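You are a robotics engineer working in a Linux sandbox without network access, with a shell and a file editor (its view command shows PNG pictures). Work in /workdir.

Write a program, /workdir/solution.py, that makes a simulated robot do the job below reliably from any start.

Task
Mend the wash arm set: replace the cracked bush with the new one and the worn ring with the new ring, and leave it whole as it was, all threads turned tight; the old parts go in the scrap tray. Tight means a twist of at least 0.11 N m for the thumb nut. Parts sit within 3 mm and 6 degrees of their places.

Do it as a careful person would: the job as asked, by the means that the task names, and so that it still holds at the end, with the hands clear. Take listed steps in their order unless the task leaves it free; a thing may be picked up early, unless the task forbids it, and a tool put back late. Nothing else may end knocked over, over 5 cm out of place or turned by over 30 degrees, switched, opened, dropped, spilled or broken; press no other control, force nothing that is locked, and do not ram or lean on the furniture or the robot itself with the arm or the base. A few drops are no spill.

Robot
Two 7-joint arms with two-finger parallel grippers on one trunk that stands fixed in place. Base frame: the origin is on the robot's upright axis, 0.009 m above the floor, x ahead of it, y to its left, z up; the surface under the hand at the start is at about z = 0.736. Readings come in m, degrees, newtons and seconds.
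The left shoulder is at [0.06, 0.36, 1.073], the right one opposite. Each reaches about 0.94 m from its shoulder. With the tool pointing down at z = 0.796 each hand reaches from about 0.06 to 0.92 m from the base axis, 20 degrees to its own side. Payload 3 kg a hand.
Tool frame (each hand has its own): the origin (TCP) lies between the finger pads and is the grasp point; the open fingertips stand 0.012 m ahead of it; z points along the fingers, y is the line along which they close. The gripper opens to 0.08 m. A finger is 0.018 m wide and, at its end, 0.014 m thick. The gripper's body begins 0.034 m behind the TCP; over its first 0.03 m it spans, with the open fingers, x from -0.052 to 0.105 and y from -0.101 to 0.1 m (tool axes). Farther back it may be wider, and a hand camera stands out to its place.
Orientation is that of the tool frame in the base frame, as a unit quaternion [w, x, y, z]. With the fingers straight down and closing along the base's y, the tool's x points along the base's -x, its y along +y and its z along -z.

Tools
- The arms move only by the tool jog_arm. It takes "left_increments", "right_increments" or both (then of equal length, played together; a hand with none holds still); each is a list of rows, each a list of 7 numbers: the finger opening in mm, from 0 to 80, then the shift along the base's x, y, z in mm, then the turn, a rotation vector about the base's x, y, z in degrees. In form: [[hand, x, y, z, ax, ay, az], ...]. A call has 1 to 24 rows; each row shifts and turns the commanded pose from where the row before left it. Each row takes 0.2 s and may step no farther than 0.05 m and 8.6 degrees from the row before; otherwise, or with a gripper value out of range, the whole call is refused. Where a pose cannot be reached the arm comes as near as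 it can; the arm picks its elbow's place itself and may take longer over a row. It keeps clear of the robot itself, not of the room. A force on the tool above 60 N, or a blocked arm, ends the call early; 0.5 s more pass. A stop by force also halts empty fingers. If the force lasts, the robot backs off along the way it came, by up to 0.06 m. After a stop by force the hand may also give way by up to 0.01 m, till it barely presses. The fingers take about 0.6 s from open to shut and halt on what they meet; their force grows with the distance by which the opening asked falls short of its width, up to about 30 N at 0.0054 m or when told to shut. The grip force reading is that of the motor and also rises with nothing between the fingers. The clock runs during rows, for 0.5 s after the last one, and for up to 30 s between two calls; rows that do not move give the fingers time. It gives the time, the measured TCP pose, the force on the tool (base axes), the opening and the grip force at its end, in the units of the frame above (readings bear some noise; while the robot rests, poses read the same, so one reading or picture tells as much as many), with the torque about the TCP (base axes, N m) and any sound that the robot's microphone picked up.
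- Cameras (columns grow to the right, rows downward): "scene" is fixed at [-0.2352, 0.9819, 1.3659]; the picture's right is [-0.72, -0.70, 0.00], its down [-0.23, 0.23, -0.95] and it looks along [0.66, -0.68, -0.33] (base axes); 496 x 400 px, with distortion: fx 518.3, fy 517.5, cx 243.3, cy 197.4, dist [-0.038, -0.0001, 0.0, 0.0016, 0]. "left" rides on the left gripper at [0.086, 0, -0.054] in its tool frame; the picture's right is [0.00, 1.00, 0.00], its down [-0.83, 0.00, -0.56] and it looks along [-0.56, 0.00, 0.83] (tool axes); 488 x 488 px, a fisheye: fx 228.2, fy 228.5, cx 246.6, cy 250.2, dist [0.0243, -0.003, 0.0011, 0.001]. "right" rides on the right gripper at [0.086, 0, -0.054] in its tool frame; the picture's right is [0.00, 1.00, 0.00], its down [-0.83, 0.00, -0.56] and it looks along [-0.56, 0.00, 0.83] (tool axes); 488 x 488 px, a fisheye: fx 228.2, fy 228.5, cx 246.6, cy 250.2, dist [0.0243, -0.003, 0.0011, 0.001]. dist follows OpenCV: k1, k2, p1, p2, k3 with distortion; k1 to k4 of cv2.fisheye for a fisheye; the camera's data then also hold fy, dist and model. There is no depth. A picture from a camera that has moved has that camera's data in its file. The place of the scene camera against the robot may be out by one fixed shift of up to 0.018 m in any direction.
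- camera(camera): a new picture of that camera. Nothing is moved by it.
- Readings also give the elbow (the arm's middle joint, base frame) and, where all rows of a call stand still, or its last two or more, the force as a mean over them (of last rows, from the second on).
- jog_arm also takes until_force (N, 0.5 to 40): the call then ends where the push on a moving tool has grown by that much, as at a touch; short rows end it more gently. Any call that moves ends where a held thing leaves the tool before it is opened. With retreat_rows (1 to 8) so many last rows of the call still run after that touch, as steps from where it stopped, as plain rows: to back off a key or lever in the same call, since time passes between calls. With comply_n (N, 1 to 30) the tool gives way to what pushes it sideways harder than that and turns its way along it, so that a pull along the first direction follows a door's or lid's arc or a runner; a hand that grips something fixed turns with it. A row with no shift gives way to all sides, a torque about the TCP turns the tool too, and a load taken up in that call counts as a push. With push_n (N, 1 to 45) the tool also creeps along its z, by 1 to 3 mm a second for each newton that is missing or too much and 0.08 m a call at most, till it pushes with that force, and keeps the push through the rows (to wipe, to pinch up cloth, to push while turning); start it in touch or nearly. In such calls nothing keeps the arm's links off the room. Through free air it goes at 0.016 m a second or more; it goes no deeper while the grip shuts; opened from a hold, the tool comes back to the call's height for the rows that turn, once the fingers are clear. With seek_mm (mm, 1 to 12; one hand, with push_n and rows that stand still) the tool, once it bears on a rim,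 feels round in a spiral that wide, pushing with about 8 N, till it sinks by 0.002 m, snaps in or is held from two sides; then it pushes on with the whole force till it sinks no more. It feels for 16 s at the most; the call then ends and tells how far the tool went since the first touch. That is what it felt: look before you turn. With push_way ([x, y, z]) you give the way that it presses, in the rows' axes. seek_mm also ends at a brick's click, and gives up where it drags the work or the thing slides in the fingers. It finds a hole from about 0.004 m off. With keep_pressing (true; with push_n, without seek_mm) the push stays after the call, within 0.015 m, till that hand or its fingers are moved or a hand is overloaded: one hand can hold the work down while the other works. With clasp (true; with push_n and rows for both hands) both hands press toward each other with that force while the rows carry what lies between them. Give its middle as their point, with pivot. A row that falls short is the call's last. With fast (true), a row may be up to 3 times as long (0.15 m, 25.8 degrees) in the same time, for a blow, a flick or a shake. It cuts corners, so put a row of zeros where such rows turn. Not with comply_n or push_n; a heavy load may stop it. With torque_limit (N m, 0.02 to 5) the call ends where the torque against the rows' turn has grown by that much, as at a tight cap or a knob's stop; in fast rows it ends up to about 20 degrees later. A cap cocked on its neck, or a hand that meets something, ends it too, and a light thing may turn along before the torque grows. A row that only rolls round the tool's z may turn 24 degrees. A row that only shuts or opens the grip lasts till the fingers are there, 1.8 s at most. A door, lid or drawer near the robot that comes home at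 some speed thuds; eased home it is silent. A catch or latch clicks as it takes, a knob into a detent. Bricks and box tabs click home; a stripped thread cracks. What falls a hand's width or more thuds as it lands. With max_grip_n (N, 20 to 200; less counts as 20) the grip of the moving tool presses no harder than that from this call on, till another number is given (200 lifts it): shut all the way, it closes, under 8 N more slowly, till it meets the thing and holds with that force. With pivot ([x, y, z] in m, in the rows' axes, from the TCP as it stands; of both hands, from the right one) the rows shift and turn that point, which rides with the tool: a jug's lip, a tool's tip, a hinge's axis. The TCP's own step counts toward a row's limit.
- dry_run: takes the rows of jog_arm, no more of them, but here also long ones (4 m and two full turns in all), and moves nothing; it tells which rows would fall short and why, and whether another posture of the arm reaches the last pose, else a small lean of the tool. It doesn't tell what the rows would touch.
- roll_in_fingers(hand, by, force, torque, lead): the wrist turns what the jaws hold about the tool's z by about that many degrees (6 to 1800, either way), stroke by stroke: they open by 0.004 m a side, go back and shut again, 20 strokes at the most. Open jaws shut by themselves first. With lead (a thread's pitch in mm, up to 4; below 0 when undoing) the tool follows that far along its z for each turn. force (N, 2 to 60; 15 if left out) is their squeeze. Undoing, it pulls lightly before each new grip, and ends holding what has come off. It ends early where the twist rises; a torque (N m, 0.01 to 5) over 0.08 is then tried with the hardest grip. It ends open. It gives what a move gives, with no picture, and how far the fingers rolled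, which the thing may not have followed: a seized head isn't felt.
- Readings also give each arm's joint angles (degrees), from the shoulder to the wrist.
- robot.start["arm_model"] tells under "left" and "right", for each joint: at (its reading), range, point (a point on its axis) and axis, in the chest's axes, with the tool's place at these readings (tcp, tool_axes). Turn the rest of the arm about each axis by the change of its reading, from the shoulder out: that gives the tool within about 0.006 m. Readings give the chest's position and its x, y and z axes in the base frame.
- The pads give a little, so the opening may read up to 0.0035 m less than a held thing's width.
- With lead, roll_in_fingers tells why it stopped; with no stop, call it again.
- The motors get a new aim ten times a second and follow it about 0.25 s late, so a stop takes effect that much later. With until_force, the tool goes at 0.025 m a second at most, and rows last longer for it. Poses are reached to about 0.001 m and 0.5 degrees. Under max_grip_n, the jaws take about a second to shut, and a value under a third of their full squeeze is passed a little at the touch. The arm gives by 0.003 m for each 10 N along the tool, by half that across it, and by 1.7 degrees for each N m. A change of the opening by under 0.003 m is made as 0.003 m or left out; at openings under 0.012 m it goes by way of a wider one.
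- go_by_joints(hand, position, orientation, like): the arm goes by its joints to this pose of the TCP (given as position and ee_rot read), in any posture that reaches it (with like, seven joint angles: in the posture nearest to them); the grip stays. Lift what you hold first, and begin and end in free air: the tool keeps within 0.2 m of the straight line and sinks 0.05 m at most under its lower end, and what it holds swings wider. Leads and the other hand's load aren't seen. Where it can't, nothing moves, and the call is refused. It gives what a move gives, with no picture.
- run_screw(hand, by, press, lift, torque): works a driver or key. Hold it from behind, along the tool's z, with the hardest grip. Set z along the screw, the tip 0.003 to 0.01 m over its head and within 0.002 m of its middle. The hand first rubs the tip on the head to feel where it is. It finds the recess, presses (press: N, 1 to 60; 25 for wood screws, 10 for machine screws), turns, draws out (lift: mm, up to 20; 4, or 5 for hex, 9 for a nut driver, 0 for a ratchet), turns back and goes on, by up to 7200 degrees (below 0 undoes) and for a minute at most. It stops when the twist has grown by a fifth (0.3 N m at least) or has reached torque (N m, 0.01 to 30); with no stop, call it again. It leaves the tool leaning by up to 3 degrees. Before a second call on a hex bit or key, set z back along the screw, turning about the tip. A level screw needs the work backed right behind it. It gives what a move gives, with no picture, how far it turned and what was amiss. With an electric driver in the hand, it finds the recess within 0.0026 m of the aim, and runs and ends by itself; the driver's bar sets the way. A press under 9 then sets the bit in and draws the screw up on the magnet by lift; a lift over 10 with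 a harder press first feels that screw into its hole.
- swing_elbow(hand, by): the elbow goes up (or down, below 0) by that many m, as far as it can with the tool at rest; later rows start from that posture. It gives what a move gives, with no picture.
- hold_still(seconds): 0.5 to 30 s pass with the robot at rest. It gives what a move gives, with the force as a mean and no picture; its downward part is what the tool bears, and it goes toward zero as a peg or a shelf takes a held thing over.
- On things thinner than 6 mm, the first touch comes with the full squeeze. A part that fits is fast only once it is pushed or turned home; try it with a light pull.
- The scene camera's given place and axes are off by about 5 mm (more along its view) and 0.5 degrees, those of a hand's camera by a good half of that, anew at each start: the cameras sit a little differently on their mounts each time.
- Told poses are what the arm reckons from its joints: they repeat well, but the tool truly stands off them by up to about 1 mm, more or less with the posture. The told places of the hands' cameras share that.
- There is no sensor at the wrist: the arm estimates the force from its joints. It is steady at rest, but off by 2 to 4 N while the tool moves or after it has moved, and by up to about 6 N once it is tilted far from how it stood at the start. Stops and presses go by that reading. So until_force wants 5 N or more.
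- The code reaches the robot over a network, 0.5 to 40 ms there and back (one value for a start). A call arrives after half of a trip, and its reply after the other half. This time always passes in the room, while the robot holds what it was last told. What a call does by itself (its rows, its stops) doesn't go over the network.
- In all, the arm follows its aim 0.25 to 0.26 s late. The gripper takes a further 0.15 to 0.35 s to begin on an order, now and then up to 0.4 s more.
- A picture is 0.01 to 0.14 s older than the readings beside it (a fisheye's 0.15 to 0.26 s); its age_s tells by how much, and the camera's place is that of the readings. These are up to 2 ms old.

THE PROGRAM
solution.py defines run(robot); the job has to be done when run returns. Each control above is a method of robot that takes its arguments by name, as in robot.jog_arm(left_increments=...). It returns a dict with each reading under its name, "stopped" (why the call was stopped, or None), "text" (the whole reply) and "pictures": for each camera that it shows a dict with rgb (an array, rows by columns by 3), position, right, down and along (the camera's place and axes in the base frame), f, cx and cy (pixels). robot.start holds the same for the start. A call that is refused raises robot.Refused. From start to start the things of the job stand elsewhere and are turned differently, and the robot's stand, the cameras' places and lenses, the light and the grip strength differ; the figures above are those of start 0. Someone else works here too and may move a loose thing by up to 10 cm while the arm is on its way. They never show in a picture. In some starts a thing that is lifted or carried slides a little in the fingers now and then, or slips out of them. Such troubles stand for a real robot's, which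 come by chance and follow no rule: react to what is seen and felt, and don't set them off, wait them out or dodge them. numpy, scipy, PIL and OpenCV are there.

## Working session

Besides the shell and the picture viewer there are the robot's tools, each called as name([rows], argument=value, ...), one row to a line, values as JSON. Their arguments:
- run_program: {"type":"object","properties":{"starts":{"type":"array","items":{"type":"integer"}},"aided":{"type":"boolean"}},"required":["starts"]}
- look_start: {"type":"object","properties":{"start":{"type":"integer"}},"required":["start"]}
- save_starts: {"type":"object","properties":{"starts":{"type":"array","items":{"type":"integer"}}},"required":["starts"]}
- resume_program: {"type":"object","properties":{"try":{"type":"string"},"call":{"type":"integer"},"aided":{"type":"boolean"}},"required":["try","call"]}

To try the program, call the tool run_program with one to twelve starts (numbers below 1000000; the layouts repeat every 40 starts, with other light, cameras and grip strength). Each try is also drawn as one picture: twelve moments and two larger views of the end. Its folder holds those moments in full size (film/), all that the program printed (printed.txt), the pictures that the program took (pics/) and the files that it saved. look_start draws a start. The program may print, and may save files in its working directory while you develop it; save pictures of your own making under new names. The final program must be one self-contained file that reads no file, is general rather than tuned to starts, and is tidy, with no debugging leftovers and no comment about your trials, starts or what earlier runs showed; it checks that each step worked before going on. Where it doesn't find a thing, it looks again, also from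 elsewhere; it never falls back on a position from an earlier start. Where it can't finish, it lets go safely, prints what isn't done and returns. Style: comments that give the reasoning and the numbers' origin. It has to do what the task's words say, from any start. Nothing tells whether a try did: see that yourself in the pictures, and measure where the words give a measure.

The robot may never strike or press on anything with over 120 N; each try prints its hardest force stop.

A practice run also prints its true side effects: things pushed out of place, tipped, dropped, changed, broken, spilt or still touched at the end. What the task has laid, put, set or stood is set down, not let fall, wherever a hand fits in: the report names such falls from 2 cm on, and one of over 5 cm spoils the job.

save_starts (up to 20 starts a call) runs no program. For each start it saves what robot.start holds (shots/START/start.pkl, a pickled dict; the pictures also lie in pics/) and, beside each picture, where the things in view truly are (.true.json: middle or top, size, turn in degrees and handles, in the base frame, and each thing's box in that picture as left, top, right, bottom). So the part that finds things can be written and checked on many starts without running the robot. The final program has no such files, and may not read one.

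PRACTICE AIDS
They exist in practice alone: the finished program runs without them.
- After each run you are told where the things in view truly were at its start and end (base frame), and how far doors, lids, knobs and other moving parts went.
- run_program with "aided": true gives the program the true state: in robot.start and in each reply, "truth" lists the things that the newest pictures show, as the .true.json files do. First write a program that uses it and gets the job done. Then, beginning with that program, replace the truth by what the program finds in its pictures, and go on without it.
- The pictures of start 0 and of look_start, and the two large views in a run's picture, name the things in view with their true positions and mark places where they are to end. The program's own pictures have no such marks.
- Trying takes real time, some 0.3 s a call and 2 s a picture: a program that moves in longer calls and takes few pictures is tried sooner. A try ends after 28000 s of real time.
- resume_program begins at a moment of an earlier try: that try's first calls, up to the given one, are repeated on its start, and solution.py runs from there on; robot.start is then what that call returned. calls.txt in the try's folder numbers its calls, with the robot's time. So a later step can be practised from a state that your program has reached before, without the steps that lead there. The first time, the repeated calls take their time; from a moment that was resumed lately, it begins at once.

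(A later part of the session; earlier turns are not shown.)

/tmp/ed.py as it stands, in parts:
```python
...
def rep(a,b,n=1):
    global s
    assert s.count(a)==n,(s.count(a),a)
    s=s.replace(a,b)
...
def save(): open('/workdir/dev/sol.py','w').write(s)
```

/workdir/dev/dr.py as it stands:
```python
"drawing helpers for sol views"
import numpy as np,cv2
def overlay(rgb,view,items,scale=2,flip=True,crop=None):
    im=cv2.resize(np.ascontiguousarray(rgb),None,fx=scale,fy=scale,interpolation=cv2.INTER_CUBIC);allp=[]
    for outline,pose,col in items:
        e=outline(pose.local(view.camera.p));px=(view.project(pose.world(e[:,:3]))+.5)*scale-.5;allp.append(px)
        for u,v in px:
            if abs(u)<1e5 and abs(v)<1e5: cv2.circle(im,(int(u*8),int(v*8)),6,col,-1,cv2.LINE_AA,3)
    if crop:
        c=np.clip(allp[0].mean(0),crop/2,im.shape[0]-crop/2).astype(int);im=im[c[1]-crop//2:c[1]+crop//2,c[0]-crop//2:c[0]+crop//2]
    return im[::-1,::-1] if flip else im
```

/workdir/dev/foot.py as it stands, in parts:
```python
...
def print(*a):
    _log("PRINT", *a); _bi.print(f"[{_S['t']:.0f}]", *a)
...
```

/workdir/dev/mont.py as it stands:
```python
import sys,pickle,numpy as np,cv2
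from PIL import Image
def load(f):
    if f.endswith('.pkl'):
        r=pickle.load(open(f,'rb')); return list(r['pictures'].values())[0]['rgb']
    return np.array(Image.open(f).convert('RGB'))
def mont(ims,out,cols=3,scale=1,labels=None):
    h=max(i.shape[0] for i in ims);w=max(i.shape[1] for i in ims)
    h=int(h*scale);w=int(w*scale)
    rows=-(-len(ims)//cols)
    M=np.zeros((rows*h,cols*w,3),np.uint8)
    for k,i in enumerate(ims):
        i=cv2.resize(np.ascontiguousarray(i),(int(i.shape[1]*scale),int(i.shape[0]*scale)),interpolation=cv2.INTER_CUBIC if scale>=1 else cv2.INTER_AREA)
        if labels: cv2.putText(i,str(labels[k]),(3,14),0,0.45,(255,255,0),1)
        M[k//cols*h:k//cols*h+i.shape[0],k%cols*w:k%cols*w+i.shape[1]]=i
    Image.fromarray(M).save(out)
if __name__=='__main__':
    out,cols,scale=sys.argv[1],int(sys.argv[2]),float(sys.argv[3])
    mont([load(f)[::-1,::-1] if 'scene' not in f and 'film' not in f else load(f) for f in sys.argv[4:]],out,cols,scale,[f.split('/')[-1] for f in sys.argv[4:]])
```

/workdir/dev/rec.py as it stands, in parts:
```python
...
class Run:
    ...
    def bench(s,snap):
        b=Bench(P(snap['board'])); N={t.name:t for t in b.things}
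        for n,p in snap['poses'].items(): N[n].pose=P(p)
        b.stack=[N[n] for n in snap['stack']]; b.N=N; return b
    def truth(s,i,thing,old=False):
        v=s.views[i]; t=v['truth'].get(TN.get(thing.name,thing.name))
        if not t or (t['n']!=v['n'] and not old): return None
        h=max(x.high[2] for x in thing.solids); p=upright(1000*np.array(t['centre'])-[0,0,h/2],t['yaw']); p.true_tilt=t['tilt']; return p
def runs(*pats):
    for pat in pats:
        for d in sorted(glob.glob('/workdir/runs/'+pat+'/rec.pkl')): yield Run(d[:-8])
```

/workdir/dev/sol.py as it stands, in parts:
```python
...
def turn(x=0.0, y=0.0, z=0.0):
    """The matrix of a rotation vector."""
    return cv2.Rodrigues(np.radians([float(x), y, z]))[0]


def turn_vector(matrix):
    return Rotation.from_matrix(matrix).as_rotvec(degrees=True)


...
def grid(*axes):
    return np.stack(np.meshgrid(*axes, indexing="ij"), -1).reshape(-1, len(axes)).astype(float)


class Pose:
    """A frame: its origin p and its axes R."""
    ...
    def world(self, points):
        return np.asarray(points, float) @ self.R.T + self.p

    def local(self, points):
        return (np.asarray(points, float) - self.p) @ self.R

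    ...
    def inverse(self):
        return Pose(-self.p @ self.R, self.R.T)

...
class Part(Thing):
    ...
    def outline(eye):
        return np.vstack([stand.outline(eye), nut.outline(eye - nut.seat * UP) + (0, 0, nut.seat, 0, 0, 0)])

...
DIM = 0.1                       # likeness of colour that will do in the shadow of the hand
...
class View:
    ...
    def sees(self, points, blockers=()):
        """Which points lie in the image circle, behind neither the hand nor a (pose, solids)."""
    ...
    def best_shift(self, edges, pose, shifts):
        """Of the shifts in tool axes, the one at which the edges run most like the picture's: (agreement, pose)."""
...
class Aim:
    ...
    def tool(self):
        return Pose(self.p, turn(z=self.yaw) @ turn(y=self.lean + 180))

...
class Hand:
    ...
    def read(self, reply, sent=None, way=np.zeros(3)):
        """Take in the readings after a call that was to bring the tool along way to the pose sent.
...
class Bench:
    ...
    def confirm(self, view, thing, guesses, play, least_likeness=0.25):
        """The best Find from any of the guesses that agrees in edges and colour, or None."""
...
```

```bash
cd /workdir && sed -n 1100,1680p dev/sol.py
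```

```text
    def search(self, thing):
        """Look for a thing from one place after another, beginning near where it was."""
        bench = self.bench
        spots = list(bench.board.world(grid([-180, -20], [-250, 0, 250], [CARRY + 50])))
        if thing.pose:
            spots.sort(key=lambda spot: apart(spot, thing.pose.p))
        for roll in (0, -90):
            for spot in spots:
                hand = min(self.hands, key=lambda hand: apart(hand.shoulder, spot) + 150 * hand.resting)
                aim = Aim(spot, bench.board.yaw + roll * hand.sign)
                if self.first_in_reach([(hand, aim)]):
                    self.travel(hand, aim)
                    if bench.locate(thing, hand.look(), radius=480):
                        return
        raise Stuck(f"the {thing.name} is not to be found")

    def look_at_stand(self, hand):
        view = hand.look()
        if not self.bench.follow(self.bench.stand, view):
            raise Mishap("the stand is not where it was")
        return view

    def check_hold(self, hand, view):
        """Measure the held part in the fingers; tells whether it was made out."""
        found = self.bench.find_held(view, hand.part)
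        if found:
            hand.part.pose, hand.hold = found.pose, hand.tool.inverse() @ found.pose
        return bool(found)

    def recover(self, part):
        """After a mishap: lay down what is still held, draw back and find the part again."""
        bench = self.bench
        hand = next((hand for hand in self.hands if not hand.resting), self.main)
        if hand.part:
            self.lift(hand)
            self.lay_down(hand, self.main, part.lean)
            return
        hand.set_jaws(max(hand.jaws, part.width + 12))
        hand.go(hand.aim.at(max(self.carry, hand.tool.p[2])))
        view = hand.look()
        if not bench.follow(bench.stand, view) and apart(part.pose.p, bench.stand.pose.p) < 60:
            self.search(bench.stand)
        if part in bench.stack:
            bench.stack.remove(part)
        if apart(part.pose.p, bench.stand.pose.p) < 60:
            self.travel(self.main, Aim(bench.stand.pose.p, self.along_board(self.main)))
            view = self.look_at_stand(self.main)
            if bench.locate_on_spindle(view, part, np.arange(part.seat, STUD + 2, 6)):
                bench.stack.append(part)
                return
        part.pose = bench.grounded(part, part.pose)
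        if not bench.locate(part, view):
            self.search(part)

    # ----- choosing grips and places

    def grips(self, hand, part, pose, lean, room, blockers, margin=MARGIN):
        """Aims at which the hand holds the part at pose, as (cost, aim), the best first.

        room is how much wider than the part the jaws will open there. margin is to shrink from
        plan to grip, so that a millimetre's difference between two looks overthrows no plan.
        """
        if lean:
            # The wrist stays on the inner side of the arm's line, or its joints would flip over.
            # They have most room where it is about 690 from the shoulder.
            yaws = hand.yaw_at(pose.p, np.arange(-170, -25, 10))
            costs = [abs(apart(Aim(pose.p, yaw, lean).tool.world((0, 0, -WRIST)), hand.shoulder) - 690) / 60
                     for yaw in yaws]
        elif part.long:
            held = hand.part.pose.yaw - hand.tool.yaw if hand.part else 0
            yaws, costs = [self.along_board(hand) + wrap(pose.yaw - held - self.along_board(hand), 180)], [0]
        else:
            yaws = self.along_board(hand) + np.arange(-180, 181, 15)
            yaws = yaws[abs(yaws - hand.yaw_at(pose.p, -55)) < 135]
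            costs = abs(yaws - (self.along_board(hand) if hand is self.main else 0)) / 90
            beyond, out = self.bench.overhang(pose.p)
            if -3 < beyond < 50:      # at the board's edge the jaws had better close along it
                costs += 6 * abs(np.sin(np.radians(yaws) - np.arctan2(out[1], out[0])))
        if hand.part and hand.aim.lean == lean:
            offset = hand.hold.p
        else:
            # Leaning, the TCP stays 3 short of the bore, which keeps the palm 10 off the spindle.
            offset = Aim(np.zeros(3), 0, lean).tool.local((-3 if lean else part.back, 0, -part.grip))
        options = []
        for yaw, cost in zip(yaws, costs):
            aim = hand.aim_at(pose.p, offset, yaw, lean)
            if 300 < apart(aim.p, hand.shoulder) < (900 if lean else 820):
                gap = self.bench.gap(hand.posed(aim).world(hand_points(part.width + room)), blockers)
                if gap > margin:
                    options.append((cost + max(0, 12 - gap) / 4, aim))
        return sorted(options, key=lambda option: option[0])

    def spindle_grips(self, part, pose):
        """Aims for a part on the spindle; the grips are made to clear the stand and the stack."""
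        blockers = self.bench.blockers(part, self.bench.stand, *self.bench.stack)
        return [aim for _, aim in self.grips(self.main, part, pose, part.lean, 20, blockers)]

    def with_arms_on(self, part):
        """The blockers as they will be when the part's turn comes to go on the spindle."""
        bench = self.bench
        return bench.blockers(part) + [(bench.seat(arm), arm.solids)
                                       for arm in (bench.wash_arm, bench.rinse_arm) if arm.seat < part.seat]

    def free_places(self, hand, taker, lean):
        """Yields (hand, aim) to lay the held part down where taker can grip it at that lean."""
        bench, part = self.bench, hand.part
        inside = BOARD - abs(part.points[:, 1::-1]).max(0) - 2
        before_board = -BOARD[0] - np.arange(50, 130, 15)       # with room for a finger in between
        local = grid([*before_board, *np.arange(-inside[0], 80, 12)], np.arange(-inside[1], inside[1], 20), [0])
        spots = bench.board.world(local)
        stretch = np.maximum(apart(spots, hand.shoulder), apart(spots, taker.shoulder))
        costs = apart(spots, part.pose.p) + apart(spots, bench.stand.pose.p) + 5 * np.maximum(0, stretch - 720)
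        if not part.long:               # small parts show better on the green, and stand firmer off its edge
            costs += 1000 * (local[:, 0] < -BOARD[0]) + 100 * (local[:, 0] < 12 - inside[0])
        if part is bench.nut:           # the strip before the stand is the only one long enough for the arms
            costs += 1000 * (abs(local[:, 1]) < 260)
        for place in part.places:       # if it has to be laid down again, something was amiss there
            costs += 300 * (apart(spots, place) < 40)
        now, later = bench.blockers(part), self.with_arms_on(part)
        for wanted in (30, 18, 8):      # 30 lets a finger in between it and its neighbours
            for index in np.argsort(costs):
                pose = bench.grounded(part, upright(spots[index], bench.board.yaw + 90))
                if stretch[index] < 785 and bench.gap(pose.world(part.points), later) > wanted:
                    if self.grips(taker, part, pose, lean, 20, later, 3 * MARGIN):
                        for _, aim in self.grips(hand, part, pose, hand.aim.lean, 12, now)[:2]:
                            yield hand, aim

    def tray_places(self, hand):
        """(hand, aim) to lay the held part in the tray, the best first."""
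        bench, part = self.bench, hand.part
        blockers, options = bench.blockers(part), []
        for x, y in grid(np.arange(-36, 37, 12), [-12, 0, 12]):
            pose = bench.tray.pose @ Pose((x, y, TRAY_FLOOR))
            gap = bench.gap(pose.world(part.points), blockers)
            if gap > MARGIN:
                # The ring comes first and goes to one end, so that the bush has room.
                cost = max(0, 10 - gap) / 4 - (abs(x) / 10 if part is bench.old_ring else 0)
                options += [(cost + more, aim) for more, aim in self.grips(hand, part, pose, 0, 8, blockers)[:1]]
        return [(hand, aim) for _, aim in sorted(options, key=lambda option: option[0])[:6]]

    # ----- gripping and setting down

    def reach_for(self, part):
        """Bring the main hand's open jaws round a part on the spindle."""
        bench, hand = self.bench, self.main
        option = self.first_in_reach((hand, aim) for aim in self.spindle_grips(part, part.pose))
        if not option:
            raise Stuck(f"the {part.name} on the spindle is out of reach")
        aim, before = option[1], part.pose
        hand.jaws = part.width + 20
        self.travel(hand, aim)
        view = self.look_at_stand(hand)
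        bench.refresh(view, bench.stand)
        if apart(before.p, part.pose.p) > 10:
            raise Mishap("the stand has been moved")
        if not bench.locate_on_spindle(view, part, [part.pose.p[2] - bench.board.p[2]]):
            raise Mishap(f"the {part.name} is not seen on the spindle")
        if abs(part.pose.p[2] - bench.seat(part).p[2]) < 4:
            part.pose.p = bench.seat(part).p
        aim = min(self.spindle_grips(part, part.pose), key=lambda new: abs(new.yaw - aim.yaw), default=aim)
        self.descend(hand, aim, 10)

    def descend(self, hand, aim, slowly):
        """Straight down to a grip, feeling the way over the last stretch."""
        above = [aim.at(hand.tool.p[2])] if apart(aim.p, hand.tool.p) > 2 else []
        hand.lower(*above, aim.raised(slowly))
        if hand.feel(aim) and hand.tool.p[2] > aim.p[2] + 3:
            raise Mishap("the hand met something on its way down")

    def lift(self, hand):
        """Raise the held part to carrying height; along the spindle so gently that the stand stays."""
        part, stand = hand.part, self.bench.stand.pose
        if apart(part.pose.p, stand.p) < 10:
            start = hand.aim
            clear = start.raised(max(8, stand.p[2] + SHAFT + 3 - part.pose.p[2]))
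            if all(hand.feel(clear, force=12) for _ in range(3)):       # half the set's weight
                hand.feel(start)
                hand.release(12)
                raise Mishap(f"the {part.name} binds on the spindle")
        hand.go(hand.aim.at(self.carry), step=30)

    def best_grip(self, part, taker, lean):
        """(hand, aim, room) for a lying part, by taker at that lean if that will do; or None."""
        other, blockers = self.hands[taker is self.hands[0]], self.bench.blockers(part)
        ways = [(taker, lean if part.pose.tilt < 8 else 0), (taker, 0), (other, 0), (taker, LEAN), (other, LEAN)]
        return self.first_in_reach(
            (hand, aim, room) for hand, lean in dict.fromkeys(ways) if not (lean and part.long) for room in (20, 10)
            for _, aim in self.grips(hand, part, part.pose, lean, room, blockers)[:5])

    def pick_up(self, part, taker, lean):
        """Take a part from wherever it is; gives the hand that has it."""
        bench = self.bench
        if part in bench.stack:
            if part is bench.nut:
                self.unscrew()
            else:
                self.reach_for(part)
                self.main.grasp(part)
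            bench.stack.remove(part)
            self.lift(self.main)
            return self.main

        option = self.best_grip(part, taker, lean)
        if not option:
            raise Buried(f"neither hand can get at the {part.name}")
        hand, aim, room = option
        hand.jaws = part.width + room
        self.travel(hand, aim)
        for height in (None, CLOSE_LOOK):
            if height:
                hand.lower(aim.raised(height))
            view, before = hand.look(), part.pose
            if not height:
                bench.refresh(view, part)
            if not bench.locate(part, view) or apart(before.p, part.pose.p) > 15:
                raise Mishap(f"the {part.name} is not where it was")
            if part.pose.tilt < 5 and abs(part.pose.p[2] - bench.floor(part.pose.p)) < 2:
                flat = bench.grounded(part, part.pose)
                found = bench.confirm(view, part, [flat], (3, 3, 0.3, 0, 0, 3 * part.long))
                part.pose = found.pose if found else flat
            grips = self.grips(hand, part, part.pose, aim.lean, room, bench.blockers(part), MARGIN / 3)
            aim = next((new for _, new in grips if abs(new.yaw - aim.yaw) < 5), None)
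            if not aim:
                raise Mishap(f"the way to the {part.name} has changed")
        self.descend(hand, aim, part.height + 2)
        hand.grasp(part)
        self.lift(hand)
        return hand

    def set_down(self, hand, aim, room):
        """Lower the held part till it stands, and let go."""
        bench, part = self.bench, hand.part

        def clearance():
            return part.pose.world(part.points)[:, 2].min() - bench.floor(part.pose.p)

        part.places.append(part.pose.p)
        hand.lower(hand.aim.raised(14 - clearance()))
        for _ in range(3):
            # A tipped part is pressed till it turns level in the fingers.
            touched = hand.feel(aim.raised(-8), force=TOUCH if part.pose.tilt < 5 else 2 * TOUCH)
            if touched and clearance() > 4:     # a false touch, unless the part has slid down
                self.check_hold(hand, hand.look())
            if touched and clearance() < 4:
                break
        else:
            raise Mishap(f"the {part.name} did not come to stand at the height expected")
        hand.release(room)
        part.pose = bench.grounded(part, part.pose)
        hand.go(aim.at(self.carry))
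        if not bench.locate(part, hand.look()):
            raise Mishap(f"the {part.name} is not where it was laid")

    def carry_to(self, hand, places, room):
        """Set the held part down at the first of places(); tells whether any was in reach."""
        bench, part = self.bench, hand.part
        for _ in range(ATTEMPTS):
            option = self.first_in_reach(islice(places(), 30))
            if not option:
                return False
            self.travel(hand, option[1])
            view, floor = hand.look(), bench.floor(part.pose.p)
            self.check_hold(hand, view)
            bench.refresh(view, part)
            aim = hand.aim.raised(floor - part.pose.p[2])
            points = hand.posed(aim).world(np.vstack([hand.hold.world(part.points), hand_points(part.width + room)]))
            if floor == bench.floor(part.pose.p) and bench.gap(points, bench.blockers(part)) > MARGIN / 2:
                self.set_down(hand, aim, room)
                return True
        raise Stuck("things do not stay in their places")

    def lay_down(self, hand, taker, lean):
        if not self.carry_to(hand, lambda: self.free_places(hand, taker, lean), 12):
            raise Stuck(f"there is no room to lay the {hand.part.name} down")

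    def thread(self, part):
        """Lower the held part over the spindle till it bears; tells whether its hold allowed that."""
        bench, hand = self.bench, self.main
        # The nut bears on the start of its thread, 8 over its seat.
        foot = part.seat + 8 * (part is bench.nut)

        def aims():
            pose = bench.stand.pose @ Pose(foot * UP)
            if part is bench.nut:
                return [hand.aim_at(pose.p, hand.hold.p, self.stroke_ends()[1])]
            return self.spindle_grips(part, pose)

        def height():
            return part.pose.p[2] - bench.board.p[2]

        for _ in range(4):
            option = self.first_in_reach((hand, aim) for aim in aims())
            if not option:
                raise Stuck("the spindle is out of reach")
            # From right above, the wash arm's blade would hide the stand.
            planned, aside = option[1], bench.board.R @ (-60 * bool(part.back), 0, 0)
            self.travel(hand, replace(planned, p=planned.p + aside))
            if not self.check_hold(hand, self.look_at_stand(hand)) or part.pose.tilt > 5:
                return False
            aim = min(aims(), key=lambda aim: abs(aim.yaw - planned.yaw), default=None)
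            if not aim or apart(planned.p, aim.p) > 10:
                continue
            hand.lower(aim.at(self.carry), aim.raised(STUD + 4 - foot))
            hand.feel(aim.raised(-3))
            if foot + 2.5 < height() < SHAFT + 3:
                hand.seek()
                hand.feel(hand.aim.raised(foot - 3 - height()))
            if height() < foot + 2.5:
                return True
            self.lift(hand)
        return False

    # ----- the nut

    def stroke_ends(self):
        """The yaws between which the wrist works the nut, the clockwise end first."""
        middle = self.main.yaw_at(self.bench.stand.pose.p, -55)
        return middle - STROKE / 2, middle + STROKE / 2

    def straddle_nut(self, yaw):
        """Measure stand and nut, and centre the open jaws on it; gives its height over its seat."""
        bench, hand, nut = self.bench, self.main, self.bench.nut
        before = bench.stand.pose
        view = self.look_at_stand(hand)
        if apart(before.p, bench.stand.pose.p) > 5:
            raise Mishap("the stand has moved")
        if not bench.locate_on_spindle(view, nut, [nut.pose.p[2] - bench.board.p[2]]):
            raise Mishap("the thumb nut is not seen on the spindle")
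        aim = Aim(bench.stand.pose.p, yaw).at(nut.pose.p[2] + nut.grip)
        if hand.tool.p[2] > aim.p[2] + 10:
            self.descend(hand, aim, 16)
        elif apart(aim.p, hand.aim.p) > 1.2:    # following less would walk the loose stand along, grip by grip
            hand.go(aim)
        elif abs(aim.p[2] - hand.aim.p[2]) > 1.5:
            hand.go(hand.aim.at(aim.p[2]))
        return nut.pose.p[2] - bench.seat(nut).p[2]

    def unscrew(self):
        """Turn the nut off its thread, in long strokes, and end holding it."""
        bench, hand, nut = self.bench, self.main, self.bench.nut
        start, stand_yaw = self.stroke_ends()[0], bench.stand.pose.yaw
        hand.jaws = nut.width + 12
        self.travel(hand, Aim(bench.stand.pose.p, start))
        # The first stroke is short, to see that the nut gives before the loose stand does.
        for by in [20] + [STROKE] * 16:
            risen = self.straddle_nut(start)
            if abs(wrap(bench.stand.pose.yaw - stand_yaw)) > 12:
                raise Stuck("the stand turns along with the thumb nut")
            hand.roll(0, by, PITCH * by / 360)
            if abs(hand.opening - nut.width) > 4:
                raise Mishap("the jaws did not shut on the thumb nut")
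            # The thread is 7.5 long. Near its end, a pull far under the stand's weight tells.
            gripped = hand.aim
            if risen > 5.8:
                if not hand.feel(gripped.raised(6), force=6):
                    nut.pose = upright(hand.tool.p - nut.grip * UP, hand.tool.yaw)
                    hand.take(nut)
                    return
                hand.go(gripped)
            hand.roll(nut.width + 12, start - hand.aim.yaw, 0)
        raise Stuck("the thumb nut does not come off")

    def screw_on(self):
        """Run the nut down its thread and tighten it."""
        bench, hand, nut = self.bench, self.main, self.bench.nut
        start = self.stroke_ends()[1]
        if hand.part:
            # It bears on the stud; half a mm more presses it into the thread with 2 N.
            hand.roll(0, -STROKE, -PITCH * STROKE / 360 - 0.5)
            hand.part = None
            hand.roll(nut.width + 12, start - hand.aim.yaw, 0)
        else:
            hand.jaws = nut.width + 12
            self.travel(hand, Aim(bench.stand.pose.p, start))
        # Long strokes stop too late for a thread that comes tight, so they end 0.7 over the seat.
        for _ in range(14):
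            by = min(STROKE, (self.straddle_nut(start) - 0.7) / PITCH * 360)
            if by < 60:
                break
            hand.roll(0, -by, -PITCH * by / 360, torque_limit=0.3)
            hand.roll(nut.width + 12, start - hand.aim.yaw, 0)
        else:
            raise Stuck("the thumb nut does not run down its thread")
        # It is tight when, in its seat, it has twice in a row met the torque.
        tight = 0
        for _ in range(6):
            hand.read(self.robot.roll_in_fingers(hand=hand.side, by=12 if tight else 360, torque=TIGHT, lead=PITCH))
            tight = tight + 1 if "rose to the torque" in hand.stopped else 0
            hand.set_jaws(nut.width + 12)
            hand.go(hand.aim)
            if self.straddle_nut(hand.aim.yaw) < 1.5 and tight > 1:
                return
        raise Stuck("the thumb nut does not come tight in its seat")

    # ----- the steps

    def persist(self, part, attempt):
        """Repeat attempt() till it tells that the part has arrived, recovering from mishaps."""
        upset = False
        for _ in range(ATTEMPTS):
            try:
                if upset:
                    self.recover(part)
                upset = False
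                if attempt():
                    return
            except Mishap as mishap:
                print(f"Trying again: {mishap}.")
                upset = True
            except Buried:
                self.dig_out(part)
        raise Stuck(f"the {part.name} has not arrived after {ATTEMPTS} attempts")

    def dig_out(self, part):
        """Free a part that has come to lie under an arm: take the top one off, move it, put that back."""
        bench = self.bench
        if bench.wash_arm not in bench.stack or apart(part.pose.p, bench.stand.pose.p) > 260:
            raise Stuck(f"neither hand can get at the {part.name}")
        top = bench.stack[-1]
        self.lay_aside(top)
        self.lay_ready(part)
        self.mount(top)

    def lay_aside(self, part):
        def attempt():
            if part in self.bench.stack or part.dropped and self.best_grip(part, self.main, 0):
                self.lay_down(self.pick_up(part, self.main, 0), self.main, 0)
            return True

        self.persist(part, attempt)

    def lay_ready(self, part):
        """Move a part that has been dropped, or that the main hand could not grip once the arms below it are on."""
        def attempt():
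            grips = self.grips(self.main, part, part.pose, 0, 20, self.with_arms_on(part), 2 * MARGIN)
            if part.dropped or not self.first_in_reach((self.main, aim) for _, aim in grips[:3]):
                self.lay_down(self.pick_up(part, self.main, 0), self.main, 0)
            return True

        self.persist(part, attempt)

    def scrap(self, part):
        bench = self.bench

        def attempt():
            taker = self.nearer_hand(bench.tray)
            if not bench.in_tray(part.pose.p) or part.dropped and self.best_grip(part, taker, 0):
                hand = self.pick_up(part, taker, 0)
                # Only the upright hand fits into the tray.
                if hand.aim.lean or not self.carry_to(hand, lambda: self.tray_places(hand), 8):
                    self.lay_down(hand, taker, 0)
            return bench.in_tray(part.pose.p)

        self.persist(part, attempt)

    def check_tray(self):
        bench = self.bench
        hand = self.nearer_hand(bench.tray)
        self.travel(hand, Aim(bench.tray.pose.p + bench.board.R @ (-80, 0, CARRY + 30), bench.board.yaw))
        view = hand.look()
        for thing in (bench.tray, bench.old_ring, bench.old_bush):
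            if not bench.locate(thing, view):
                self.search(thing)
        self.scrap(bench.old_ring)
        self.scrap(bench.old_bush)

    def mount(self, part):
        bench, main = self.bench, self.main

        def attempt():
            if part not in bench.stack or (part is not bench.nut and not self.is_seated(part)):
                hand = self.pick_up(part, main, part.lean)
                if hand is not main or hand.aim.lean != part.lean or not self.thread(part):
                    self.lay_down(hand, main, part.lean)
                    return False
                bench.stack.append(part)
                if part is not bench.nut:
                    main.release(14)
            if part is bench.nut:
                self.screw_on()
            main.go(main.aim.at(self.carry), step=30)
            if not bench.locate_on_spindle(self.look_at_stand(main), part, [part.seat]):
                raise Mishap(f"the {part.name} is not seen in its seat")
            return self.is_seated(part)

        self.persist(part, attempt)
        if part.long:
            self.line_up(part)

    def is_seated(self, part):
        return abs(part.pose.p[2] - self.bench.seat(part).p[2]) < 3

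    def line_up(self, arm):
        """Turn an arm on the spindle till it lies along the stand, to half the 6 degrees allowed."""
        bench, hand = self.bench, self.main

        def attempt():
            if not bench.locate_on_spindle(self.look_at_stand(hand), arm, [arm.seat]):
                raise Mishap(f"the {arm.name} is not seen in its seat")
            if abs(wrap(arm.pose.yaw - bench.stand.pose.yaw, 180)) < 3:
                return True
            self.reach_for(arm)
            hand.grasp(arm)
            axis, start, off = bench.stand.pose.p, hand.aim, wrap(bench.stand.pose.yaw - arm.pose.yaw, 180)
            hand.feel(*(Aim(axis + turn(z=by) @ (start.p - axis), start.yaw + by) for by in np.linspace(0, off, 5)[1:]))
            hand.release(14)
            hand.go(hand.aim.at(self.carry), step=30)
            return False

        self.persist(arm, attempt)

    def withdraw(self):
        """Set down whatever is held, by touch, and take both hands away."""
        for hand in self.hands:
            try:
                if hand.part:
                    hand.feel(hand.aim.at(self.bench.board.p[2]))
                    hand.release(12)
            except Mishap as mishap:
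                print(f"While letting go: {mishap}.")
            if self.bench and not hand.resting:
                if hand.jaws == 0:
                    hand.set_jaws(min(80, hand.opening + 12))
                try:
                    self.rest(hand)
                except Mishap as mishap:
                    print(f"While drawing back: {mishap}.")


def run(robot):
    job = Job(robot)
    steps = job.steps()
    try:
        while steps:
            steps[0][1]()
            steps.pop(0)
        print("Done: the set is whole and tight, and the old parts are in the tray.")
    except (Stuck, Mishap, robot.Refused) as trouble:
        print(f"Stopped: {trouble}. Not done: {'; '.join(name for name, _ in steps)}.")
    job.withdraw()
```

```bash
cd /workdir/dev && cat ed.py && cat o14.py && cat foot.py && cat rec.py && cat sm.py && cat o13.py
```

```text
import re
s=open('/workdir/dev/sol.py').read()
def rep(a,b,n=1):
    global s
    assert s.count(a)==n,(s.count(a),a)
    s=s.replace(a,b)
def between(a,b,new):
    global s
    assert s.count(a)==1,(s.count(a),a)
    i=s.index(a); j=s.index(b,i); s=s[:i]+new+s[j:]
def save(): open('/workdir/dev/sol.py','w').write(s)
"re-run find_held; errors against truth"
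import sys,time
from rec import *
R={};T=[]
for r in runs(*sys.argv[2:]):
    done=set()
    for o in r.ops:
        if sys.argv[1] not in o['thing'] or o['caller'] not in('check_hold','<genexpr>') or o['view'] in done: continue
        done.add(o['view']);b=r.bench(o['snap']);th=b.N[o['thing']];t=r.truth(o['view'],th)
        if t is None: continue
        v=r.view(o['view']);t0=time.time();f=b.find_held(v,th);T.append(time.time()-t0);c=(0,0,th.height/2)
        if not f: print('none',r.name,o['view'],t.true_tilt);continue
        e=(f.pose.world(c)-t.world(c))@turn(z=v.tool.yaw+180)
        if abs(e).max()>1.9 or abs(f.pose.tilt-t.true_tilt)>3: print(r.name,o['view'],th.name,e,t.true_tilt,round(f.pose.tilt,1),round(f.score,2))
        else: R.setdefault(th.name,[]).append([*e,f.pose.tilt-t.true_tilt,f.score])
for k,a in R.items(): a=np.array(a);print(k,len(a),a.mean(0),a.std(0),a[:,-1].min().round(2))
print(np.mean(T))


# ================= DEV ONLY: recorder =================
import pickle as _pk, traceback as _tb, builtins as _bi
np.set_printoptions(suppress=True, precision=1, linewidth=220)
_L = open("log.txt", "w", buffering=1); _S = {"t": 0, "n": 0, "truth": {}, "job": None, "views": [], "ops": [], "depth": 0}
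_TN = {"stand": "service stand"}
def _log(*a): _bi.print(f"{_S['t']:6.1f} #{_S['n']:<3d}", " " * _S["depth"], *a, file=_L)
def print(*a):
    _log("PRINT", *a); _bi.print(f"[{_S['t']:.0f}]", *a)
def _pp(p): return None if p is None else (p.p.copy(), p.R.copy())
def _snap():
    j = _S["job"]; b = j and j.bench
    if not b: return None
    return dict(board=_pp(b.board), poses={t.name: _pp(t.pose) for t in b.things}, stack=[t.name for t in b.stack],
                held={h.side: (h.part.name, _pp(h.hold)) for h in j.hands if h.part})
def _err(thing, pose):
    t = _S["truth"].get(_TN.get(thing.name, thing.name))
    if not t or pose is None: return ""
    h = max(s.high[2] for s in thing.solids)
    e = pose.world((0, 0, h / 2)) - 1000 * np.array(t["centre"])
    return f"err {e}" + (f" yaw {wrap(pose.yaw - t['yaw'], 180):.1f}" if thing.long else "") + f" tilt {pose.tilt:.1f}/{t['tilt']}" + ("" if t["n"] == _S["n"] else " (old)") + (" !!" if np.abs(e).max() > 4 else "")
class _Rec:
    def __init__(s, r):
        s.r, s.Refused, s.start = r, r.Refused, r.start; s.note(r.start)
    def note(s, rep):
        _S["t"] = rep.get("time", _S["t"])
        if rep.get("pictures"):
            for t in rep.get("truth") or []:
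                if "centre" in t and "size" in t: _S["truth"][t["name"]] = dict(t, n=_S["n"])
            for k, p in rep["pictures"].items(): p["id"] = f"{_S['n']:03d}_{k}"
    def __getattr__(s, name):
        def f(**k):
            try: rep = getattr(s.r, name)(**k)
            except s.Refused as e:
                _log("REFUSED", name, k, e); raise
            _S["n"] += 1; s.note(rep)
            side = k.get("hand") or next((x for x in ("left", "right") if x + "_increments" in k), None)
            opts = {a: b for a, b in k.items() if "increments" not in a}
            if name == "dry_run":
                if "every row" not in rep["text"]: _log("dry", side, rep["text"][:110].replace("\n", " "))
            elif side:
                rows = np.array(k.get(side + "_increments", [[0] * 7]))
                _log(name[:4], side[0], len(rows), rows[:, 1:].sum(0), opts or "", "->", 1000 * np.array(rep[side + "_position"]), f"o {1000 * rep[side + '_opening']:.1f}",
                     "F", np.array(rep[side + "_contact_force"]), "M", [round(float(x), 2) for x in rep[side + "_moment"]], (rep.get("stopped") or "")[:160], rep.get("heard") or "",
                     [x for x in rep if "reach" in x] or "", "J", np.rint(rep[side + "_joint angles"]).astype(int),
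                     {a: b for a, b in rep.items() if not a.startswith(("left", "right", "chest", "text", "truth", "pictures", "time", "stopped", "heard", "head"))} or "")
            return rep
        return f
def _wrap(cls, name, after=None):
    old = getattr(cls, name)
    def new(self, *a, **k):
        if not after: _log(">", name, *[getattr(x, "name", getattr(x, "side", x if isinstance(x, (int, float)) else "")) for x in a])
        _S["depth"] += 1; snap = _snap() if after else None; t0 = time.process_time()
        try: r = old(self, *a, **k)
        finally: _S["depth"] -= 1
        if after: after(self, a, k, r, snap, time.process_time() - t0)
        return r
    setattr(cls, name, new)
for _n in ("survey calibrate search recover reach_for descend lift pick_up set_down carry_to lay_down thread straddle_nut unscrew screw_on "
           "lay_aside lay_ready scrap mount line_up withdraw check_tray dig_out right").split():
    if hasattr(Job, _n): _wrap(Job, _n)
_fits = []; _fit0 = fit
def fit(*a, **k):
    r = _fit0(*a, **k); _fits.append(r); return r
def _a_view(self, a, k, v, snap, dt):
    v.index = len(_S["views"])
    _S["views"].append(dict(pic={x: y for x, y in a[0].items() if x != "rgb"}, png=cv2.imencode(".png", np.asarray(a[0]["rgb"], np.uint8))[1], tool=_pp(self.tool), opening=self.opening,
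                            mount=_pp(self.mount), side=self.side, truth=dict(_S["truth"]), snap=snap, n=_S["n"], t=_S["t"]))
    _log(f"view {v.index} {self.side}", *(["mount", self.mount.p, np.round(turn_vector(self.mount.R), 2).tolist()] if v.index < 8 else []))
_wrap(Hand, "view", _a_view)
def _a_confirm(self, a, k, r, snap, dt):
    view, thing, guesses = a[:3]; pose = getattr(r, "pose", r)
    m = [f for f in _fits if pose is not None and f.pose is pose]
    _log(f"see {thing.name} v{view.index} g{len(guesses)}", f"s {r.score:.2f} vis {m[0].visible:.2f} {pose.p} {_err(thing, pose)}" if m else f"NONE {[(round(float(f.match), 2), round(float(f.visible), 2)) for f in _fits[-len(guesses):]]}", f"{dt:.2f}s")
    _S["ops"].append(dict(view=view.index, thing=thing.name, guesses=[_pp(g) for g in guesses], play=a[3], result=_pp(pose), snap=snap, caller=_tb.extract_stack()[-3].name)); _fits.clear()
_wrap(Bench, "confirm", _a_confirm)
_init0 = Job.__init__
def _init(self, robot): _init0(self, robot); _S["job"] = self
Job.__init__ = _init
_KEYS = np.array([[0.632, 0.263, 0.545, -0.192], [0.516, 0.388, 0.526, -0.119], [0.534, 0.379, 0.408, -0.048], [0.569, 0.208, 0.559, -0.246], [0.438, 0.368, 0.565, -0.071], [0.531, 0.128, 0.478, -0.314], [0.534, 0.312, 0.595, -0.167], [0.48, 0.196, 0.475, -0.208], [0.439, 0.269, 0.406, -0.059], [0.516, 0.147, 0.547, -0.277], [0.533, 0.309, 0.573, -0.224], [0.559, 0.217, 0.61, -0.341], [0.565, 0.279, 0.534, -0.231], [0.601, 0.276, 0.549, -0.202], [0.614, 0.162, 0.391, -0.349], [0.456, 0.236, 0.612, -0.226], [0.572, 0.272, 0.551, -0.161], [0.489, 0.221, 0.52, -0.136], [0.541, 0.329, 0.593, -0.148], [0.455, 0.273, 0.545, -0.094], [0.607, 0.261, 0.614, -0.206], [0.562, 0.218, 0.581, -0.263], [0.481, 0.182, 0.457, -0.264], [0.566, 0.142, 0.589, -0.307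], [0.446, 0.334, 0.672, -0.124], [0.511, 0.162, 0.565, -0.254], [0.523, 0.315, 0.549, -0.086], [0.545, 0.3, 0.595, -0.175], [0.523, 0.311, 0.562, -0.105], [0.617, 0.233, 0.616, -0.27], [0.606, 0.119, 0.505, -0.421], [0.493, 0.383, 0.408, -0.046], [0.62, 0.254, 0.521, -0.204], [0.633, 0.269, 0.506, -0.167], [0.502, 0.155, 0.571, -0.347], [0.526, 0.144, 0.575, -0.32], [0.407, 0.054, 0.533, -0.323], [0.503, 0.188, 0.557, -0.222], [0.499, 0.41, 0.669, -0.164], [0.566, 0.291, 0.559, -0.237]])
_run0 = run
def run(robot):
    _S['layout'] = int(abs(_KEYS - [*robot.start['left_position'][:2], *robot.start['right_position'][:2]]).sum(1).argmin())
    try: _run0(_Rec(robot))
    except Exception:
        _log(_tb.format_exc()); _bi.print(_tb.format_exc()[-250:])
    finally:
        _log("cpu", time.process_time()); _pk.dump(dict(views=_S["views"], ops=_S["ops"]), open("rec.pkl", "wb"))
"load recorded runs"
import pickle,glob,cv2,numpy as np
import sol
from sol import *
from dr import overlay
from mont import mont
np.set_printoptions(suppress=True,precision=2,linewidth=220)
TN={"stand":"service stand"}
def P(x): return None if x is None else Pose(*x)
class Run:
    def __init__(s,d):
        s.d=d if '/' in d else '/workdir/runs/'+d; s.name=s.d.split('/')[-1]; r=pickle.load(open(s.d+'/rec.pkl','rb')); s.views,s.ops=r['views'],r['ops']; s.c=(None,None)
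    def view(s,i):
        if s.c[0]!=i:
            v=s.views[i]; pic=dict(v['pic'],rgb=cv2.imdecode(v['png'],1)); s.c=(i,View(pic,P(v['tool']))); s.c[1].hand=hand_solids(v['opening'])
            last=[w for w in s.views if w['side']==v['side']][-1]; s.c[1].set_mount(P(last['mount']))
        return s.c[1]
    def bench(s,snap):
        b=Bench(P(snap['board'])); N={t.name:t for t in b.things}
        for n,p in snap['poses'].items(): N[n].pose=P(p)
        b.stack=[N[n] for n in snap['stack']]; b.N=N; return b
    def truth(s,i,thing,old=False):
        v=s.views[i]; t=v['truth'].get(TN.get(thing.name,thing.name))
        if not t or (t['n']!=v['n'] and not old): return None
        h=max(x.high[2] for x in thing.solids); p=upright(1000*np.array(t['centre'])-[0,0,h/2],t['yaw']); p.true_tilt=t['tilt']; return p
def runs(*pats):
    for pat in pats:
        for d in sorted(glob.glob('/workdir/runs/'+pat+'/rec.pkl')): yield Run(d[:-8])
"summary of runs: stand moves, big errors, misses"
import sys,glob,re,numpy as np
from rec import *
for r in runs(*sys.argv[1:]):
    print('==',r.name);last=None;o2=[]
    for o in r.ops:
        if o['thing']=='stand' and o['result'] and o['view']>4 and r.views[o['view']]['side']==r.views[4]['side']:
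            p=P(o['result']);t=r.truth(o['view'],make_stand())
            if t is None: continue
            c=np.array([*t.p[:2],t.yaw])
            if last is not None and abs(c-last).max()>1.5: o2.append(f"#{r.views[o['view']]['n']}:{np.rint(c-last).astype(int).tolist()}")
            last=c
    print(' stand',' '.join(o2))
    for l in open(r.d+'/log.txt'):
        if float(l.split()[0] if l[:6].strip().replace('.','').isdigit() else 99)<25 and ' see ' in l: continue
        if ('!!' in l and '(old)' not in l) or 'NONE' in l or ('PRINT' in l and 'Done' not in l) or 'REFUSED' in l or 'out of reach' in l or 'thud' in l or 'crack ' in l: print(re.sub(' +',' ',l.rstrip())[:140])
"re-run recorded confirms with the current model; errors against truth"
import sys
from rec import *
R={}
for r in runs(*sys.argv[2:]):
    done=set()
    for o in r.ops:
        if sys.argv[1] not in o['thing'] or not o['snap'] or o['view']<5 or o['view'] in done: continue
        done.add(o['view']);b=r.bench(o['snap']);th=b.N[o['thing']];t=r.truth(o['view'],th)
        if t is None: continue
        v=r.view(o['view']);f=b.confirm(v,th,[P(g) for g in o['guesses']],o['play'],.1);c=(0,0,th.height/2)
        if not f: print('none',r.name,o['view'],t.true_tilt);continue
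        e=(f.pose.world(c)-t.world(c))@turn(z=v.tool.yaw+180)
        if abs(e).max()>1.9 and o['caller']!='find': print(r.name,o['view'],o['caller'],e,t.true_tilt,round(f.pose.tilt,1),round(f.score,2))
        R.setdefault(o['caller'],[]).append([*e,f.pose.tilt-t.true_tilt,f.score])
for k,a in R.items(): a=np.array(a);print(k,len(a),a.mean(0),a.std(0),a[:,-1].min().round(2))
```

```bash
cd /workdir/dev && cat > o15.py <<'EOF'
"find_held: list all trial fits for design of the rule"
import sys,time,pickle
from rec import *
out=[]
for r in runs(*sys.argv[1:]):
    done=set()
    for o in r.ops:
        if o['caller'] not in('check_hold','<genexpr>','find_held') or o['view'] in done: continue
        done.add(o['view']);b=r.bench(o['snap']);part=b.N[o['thing']];t=r.truth(o['view'],part)
        if t is None: continue
        view=r.view(o['view']);c=(0,0,part.height/2)
        hold, slides = view.tool.inverse() @ part.pose, grid(np.arange(-9, 10, 1.5), [0], np.arange(-6, 19, 1.5))
        edges = part.outline(part.pose.local(view.camera.p))
        edges = edges[view.sees(part.pose.world(edges[:, :3]), [(part.pose, part.solids)])]
        play = (3, 0.3, 3, 0.5, 8, 1.5 * part.long)
        L=[]
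        for pitch in [None]+list(range(-36,37,3)):
            g=(9,part.pose) if pitch is None else view.best_shift(edges, view.tool @ Pose(R=turn(y=pitch)) @ hold, slides)
            f=b.confirm(view,part,[g[1]],play,DIM)
            if f:
                e=(f.pose.world(c)-t.world(c))@turn(z=view.tool.yaw+180)
                L.append((pitch,g[0],f.score,f.pose.tilt,np.linalg.norm(turn_vector(f.pose.R@part.pose.R.T)),np.linalg.norm(f.pose.world(c)-part.pose.world(c)),e))
        out.append((r.name,o['view'],part.name,round(view.tool.tilt),t.true_tilt,np.linalg.norm(t.world(c)-part.pose.world(c)),L))
pickle.dump(out,open('/tmp/held.pkl','wb'))
EOF
time python3 o15.py '016*' '015*' '014*' && python3 - <<'EOF'
import pickle,numpy as np
np.set_printoptions(suppress=True,precision=1)
D=pickle.load(open('/tmp/held.pkl','rb'));print(len(D))
for k in (0,.003,.006,.01,.015,.02):
  for bonus in (0,.03):
    bad=[]
    for n,v,p,tl,tt,sl,L in D:
        if not L: bad.append((n[-7:],v,'none'));continue
        b=max(L,key=lambda l:l[2]-k*l[4]+bonus*(l[0] is None))
        if abs(b[3]-tt)>4 or abs(b[6]).max()>2.8: bad.append((n[-7:],v,p[:8],round(b[3]),tt,round(abs(b[6]).max())))
    print(k,bonus,len(bad),bad[:8])
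EOF
```

```text
/workdir/dev/sol.py:116: RuntimeWarning: invalid value encountered in arccos
  return np.degrees(np.arccos(min(1, self.R[2, 2])))
Traceback (most recent call last):
  File "/workdir/dev/o15.py", line 23, in <module>
    out.append((r.name,o['view'],part.name,round(view.tool.tilt),t.true_tilt,np.linalg.norm(t.world(c)-part.pose.world(c)),L))
                                           ~~~~~^^^^^^^^^^^^^^^^
ValueError: cannot convert float NaN to integer

real	1m14.342s
user	1m13.703s
sys	0m0.391s
```

```bash
cd /workdir/dev && python3 - <<'EOF'
exec(open('ed.py').read())
rep("np.arccos(min(1, self.R[2, 2]))","np.arccos(np.clip(self.R[2, 2], -1, 1))")
save()
EOF
time python3 o15.py '016*' '015*' '014*' && cat > /tmp/h.py <<'EOF'
import pickle,numpy as np
np.set_printoptions(suppress=True,precision=1)
D=pickle.load(open('/tmp/held.pkl','rb'));print(len(D))
for k in (0,.003,.006,.01,.015,.02):
  for bonus in (0,.03):
    bad=[]
    for n,v,p,tl,tt,sl,L in D:
        if not L: bad.append((n[-7:],v,'none'));continue
        b=max(L,key=lambda l:l[2]-k*l[4]+bonus*(l[0] is None))
        if abs(b[3]-tt)>4 or abs(b[6]).max()>2.8: bad.append((n[-7:],v,p[:8],round(b[3]),tt,round(abs(b[6]).max())))
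    print(k,bonus,len(bad),bad[:8])
EOF
python3 /tmp/h.py
```

```text
387
0 0 52 [('start17', 31, 'cracked ', 10, 0, 2), ('start19', 30, 'cracked ', 9, 0, 1), ('_start2', 27, 'cracked ', 13, 0, 1), ('start20', 27, 'cracked ', 10, 0, 1), ('start22', 38, 'new bush', 13, 1, 1), ('start22', 39, 'new bush', 7, 1, 2), ('start27', 31, 'cracked ', 15, 1, 2), ('start28', 34, 'cracked ', 17, 0, 2)]
0 0.03 37 [('start19', 30, 'cracked ', 5, 0, 1), ('start20', 27, 'cracked ', 5, 0, 1), ('start22', 39, 'new bush', 10, 1, 2), ('start27', 31, 'cracked ', 15, 1, 2), ('start28', 34, 'cracked ', 17, 0, 2), ('_start3', 47, 'grey was', 30, 34, 88), ('_start3', 48, 'none'), ('start30', 27, 'cracked ', 5, 0, 1)]
0.003 0 43 [('start17', 31, 'cracked ', 7, 0, 2), ('start19', 30, 'cracked ', 6, 0, 1), ('start20', 27, 'cracked ', 10, 0, 1), ('start22', 39, 'new bush', 10, 1, 2), ('start27', 31, 'cracked ', 15, 1, 2), ('start28', 34, 'cracked ', 17, 0, 2), ('_start3', 47, 'grey was', 30, 34, 88), ('_start3', 48, 'none')]
0.003 0.03 34 [('start19', 30, 'cracked ', 5, 0, 1), ('start20', 27, 'cracked ', 5, 0, 1), ('start22', 39, 'new bush', 10, 1, 2), ('start28', 34, 'cracked ', 17, 0, 2), ('_start3', 47, 'grey was', 30, 34, 88), ('_start3', 48, 'none'), ('start30', 27, 'cracked ', 5, 0, 1), ('start35', 27, 'cracked ', 7, 0, 1)]
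0.006 0 32 [('start22', 39, 'new bush', 10, 1, 2), ('start28', 34, 'cracked ', 17, 0, 2), ('_start3', 47, 'grey was', 30, 34, 88), ('_start3', 48, 'none'), ('start35', 27, 'cracked ', 6, 0, 1), ('_start8', 57, 'thumb nu', 1, 2, 3), ('_start1', 46, 'cracked ', 13, 1, 1), ('_start1', 47, 'cracked ', 12, 1, 1)]
0.006 0.03 33 [('start19', 30, 'cracked ', 5, 0, 1), ('start20', 27, 'cracked ', 5, 0, 1), ('start22', 39, 'new bush', 10, 1, 2), ('_start3', 47, 'grey was', 30, 34, 88), ('_start3', 48, 'none'), ('start30', 27, 'cracked ', 5, 0, 1), ('start35', 27, 'cracked ', 7, 0, 1), ('_start1', 46, 'cracked ', 12, 1, 1)]
0.01 0 30 [('start22', 39, 'new bush', 14, 1, 2), ('_start3', 46, 'grey was', 2, 6, 6), ('_start3', 47, 'grey was', 30, 34, 88), ('_start3', 48, 'none'), ('start35', 27, 'cracked ', 5, 0, 1), ('_start8', 57, 'thumb nu', 1, 2, 3), ('_start1', 46, 'cracked ', 13, 1, 1), ('_start1', 47, 'cracked ', 12, 1, 1)]
0.01 0.03 34 [('start19', 30, 'cracked ', 5, 0, 1), ('start20', 27, 'cracked ', 5, 0, 1), ('start22', 39, 'new bush', 10, 1, 2), ('_start3', 46, 'grey was', 2, 6, 6), ('_start3', 47, 'grey was', 30, 34, 88), ('_start3', 48, 'none'), ('start30', 27, 'cracked ', 5, 0, 1), ('start35', 27, 'cracked ', 7, 0, 1)]
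0.015 0 29 [('start22', 39, 'new bush', 14, 1, 2), ('_start3', 46, 'grey was', 2, 6, 6), ('_start3', 47, 'grey was', 30, 34, 88), ('_start3', 48, 'none'), ('_start8', 57, 'thumb nu', 1, 2, 3), ('_start1', 46, 'cracked ', 13, 1, 1), ('_start1', 47, 'cracked ', 12, 1, 1), ('_start1', 48, 'cracked ', 14, 1, 1)]
0.015 0.03 32 [('start20', 27, 'cracked ', 5, 0, 1), ('start22', 39, 'new bush', 10, 1, 2), ('_start3', 46, 'grey was', 2, 6, 6), ('_start3', 47, 'grey was', 30, 34, 88), ('_start3', 48, 'none'), ('_start1', 46, 'cracked ', 12, 1, 1), ('_start1', 47, 'cracked ', 12, 1, 1), ('_start1', 48, 'cracked ', 13, 1, 1)]
0.02 0 33 [('start22', 39, 'new bush', 14, 1, 2), ('_start3', 46, 'grey was', 2, 6, 6), ('_start3', 47, 'grey was', 30, 34, 88), ('_start3', 48, 'none'), ('_start8', 57, 'thumb nu', 1, 2, 3), ('_start1', 46, 'cracked ', 13, 1, 1), ('_start1', 47, 'cracked ', 12, 1, 1), ('_start1', 48, 'cracked ', 14, 1, 1)]
0.02 0.03 32 [('start22', 39, 'new bush', 14, 1, 2), ('_start3', 46, 'grey was', 2, 6, 6), ('_start3', 47, 'grey was', 30, 34, 88), ('_start3', 48, 'none'), ('_start1', 46, 'cracked ', 12, 1, 1), ('_start1', 47, 'cracked ', 12, 1, 1), ('_start1', 48, 'cracked ', 13, 1, 1), ('_start1', 49, 'cracked ', 14, 1, 1)]
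real	2m29.963s
user	2m27.143s
sys	0m0.602s
```

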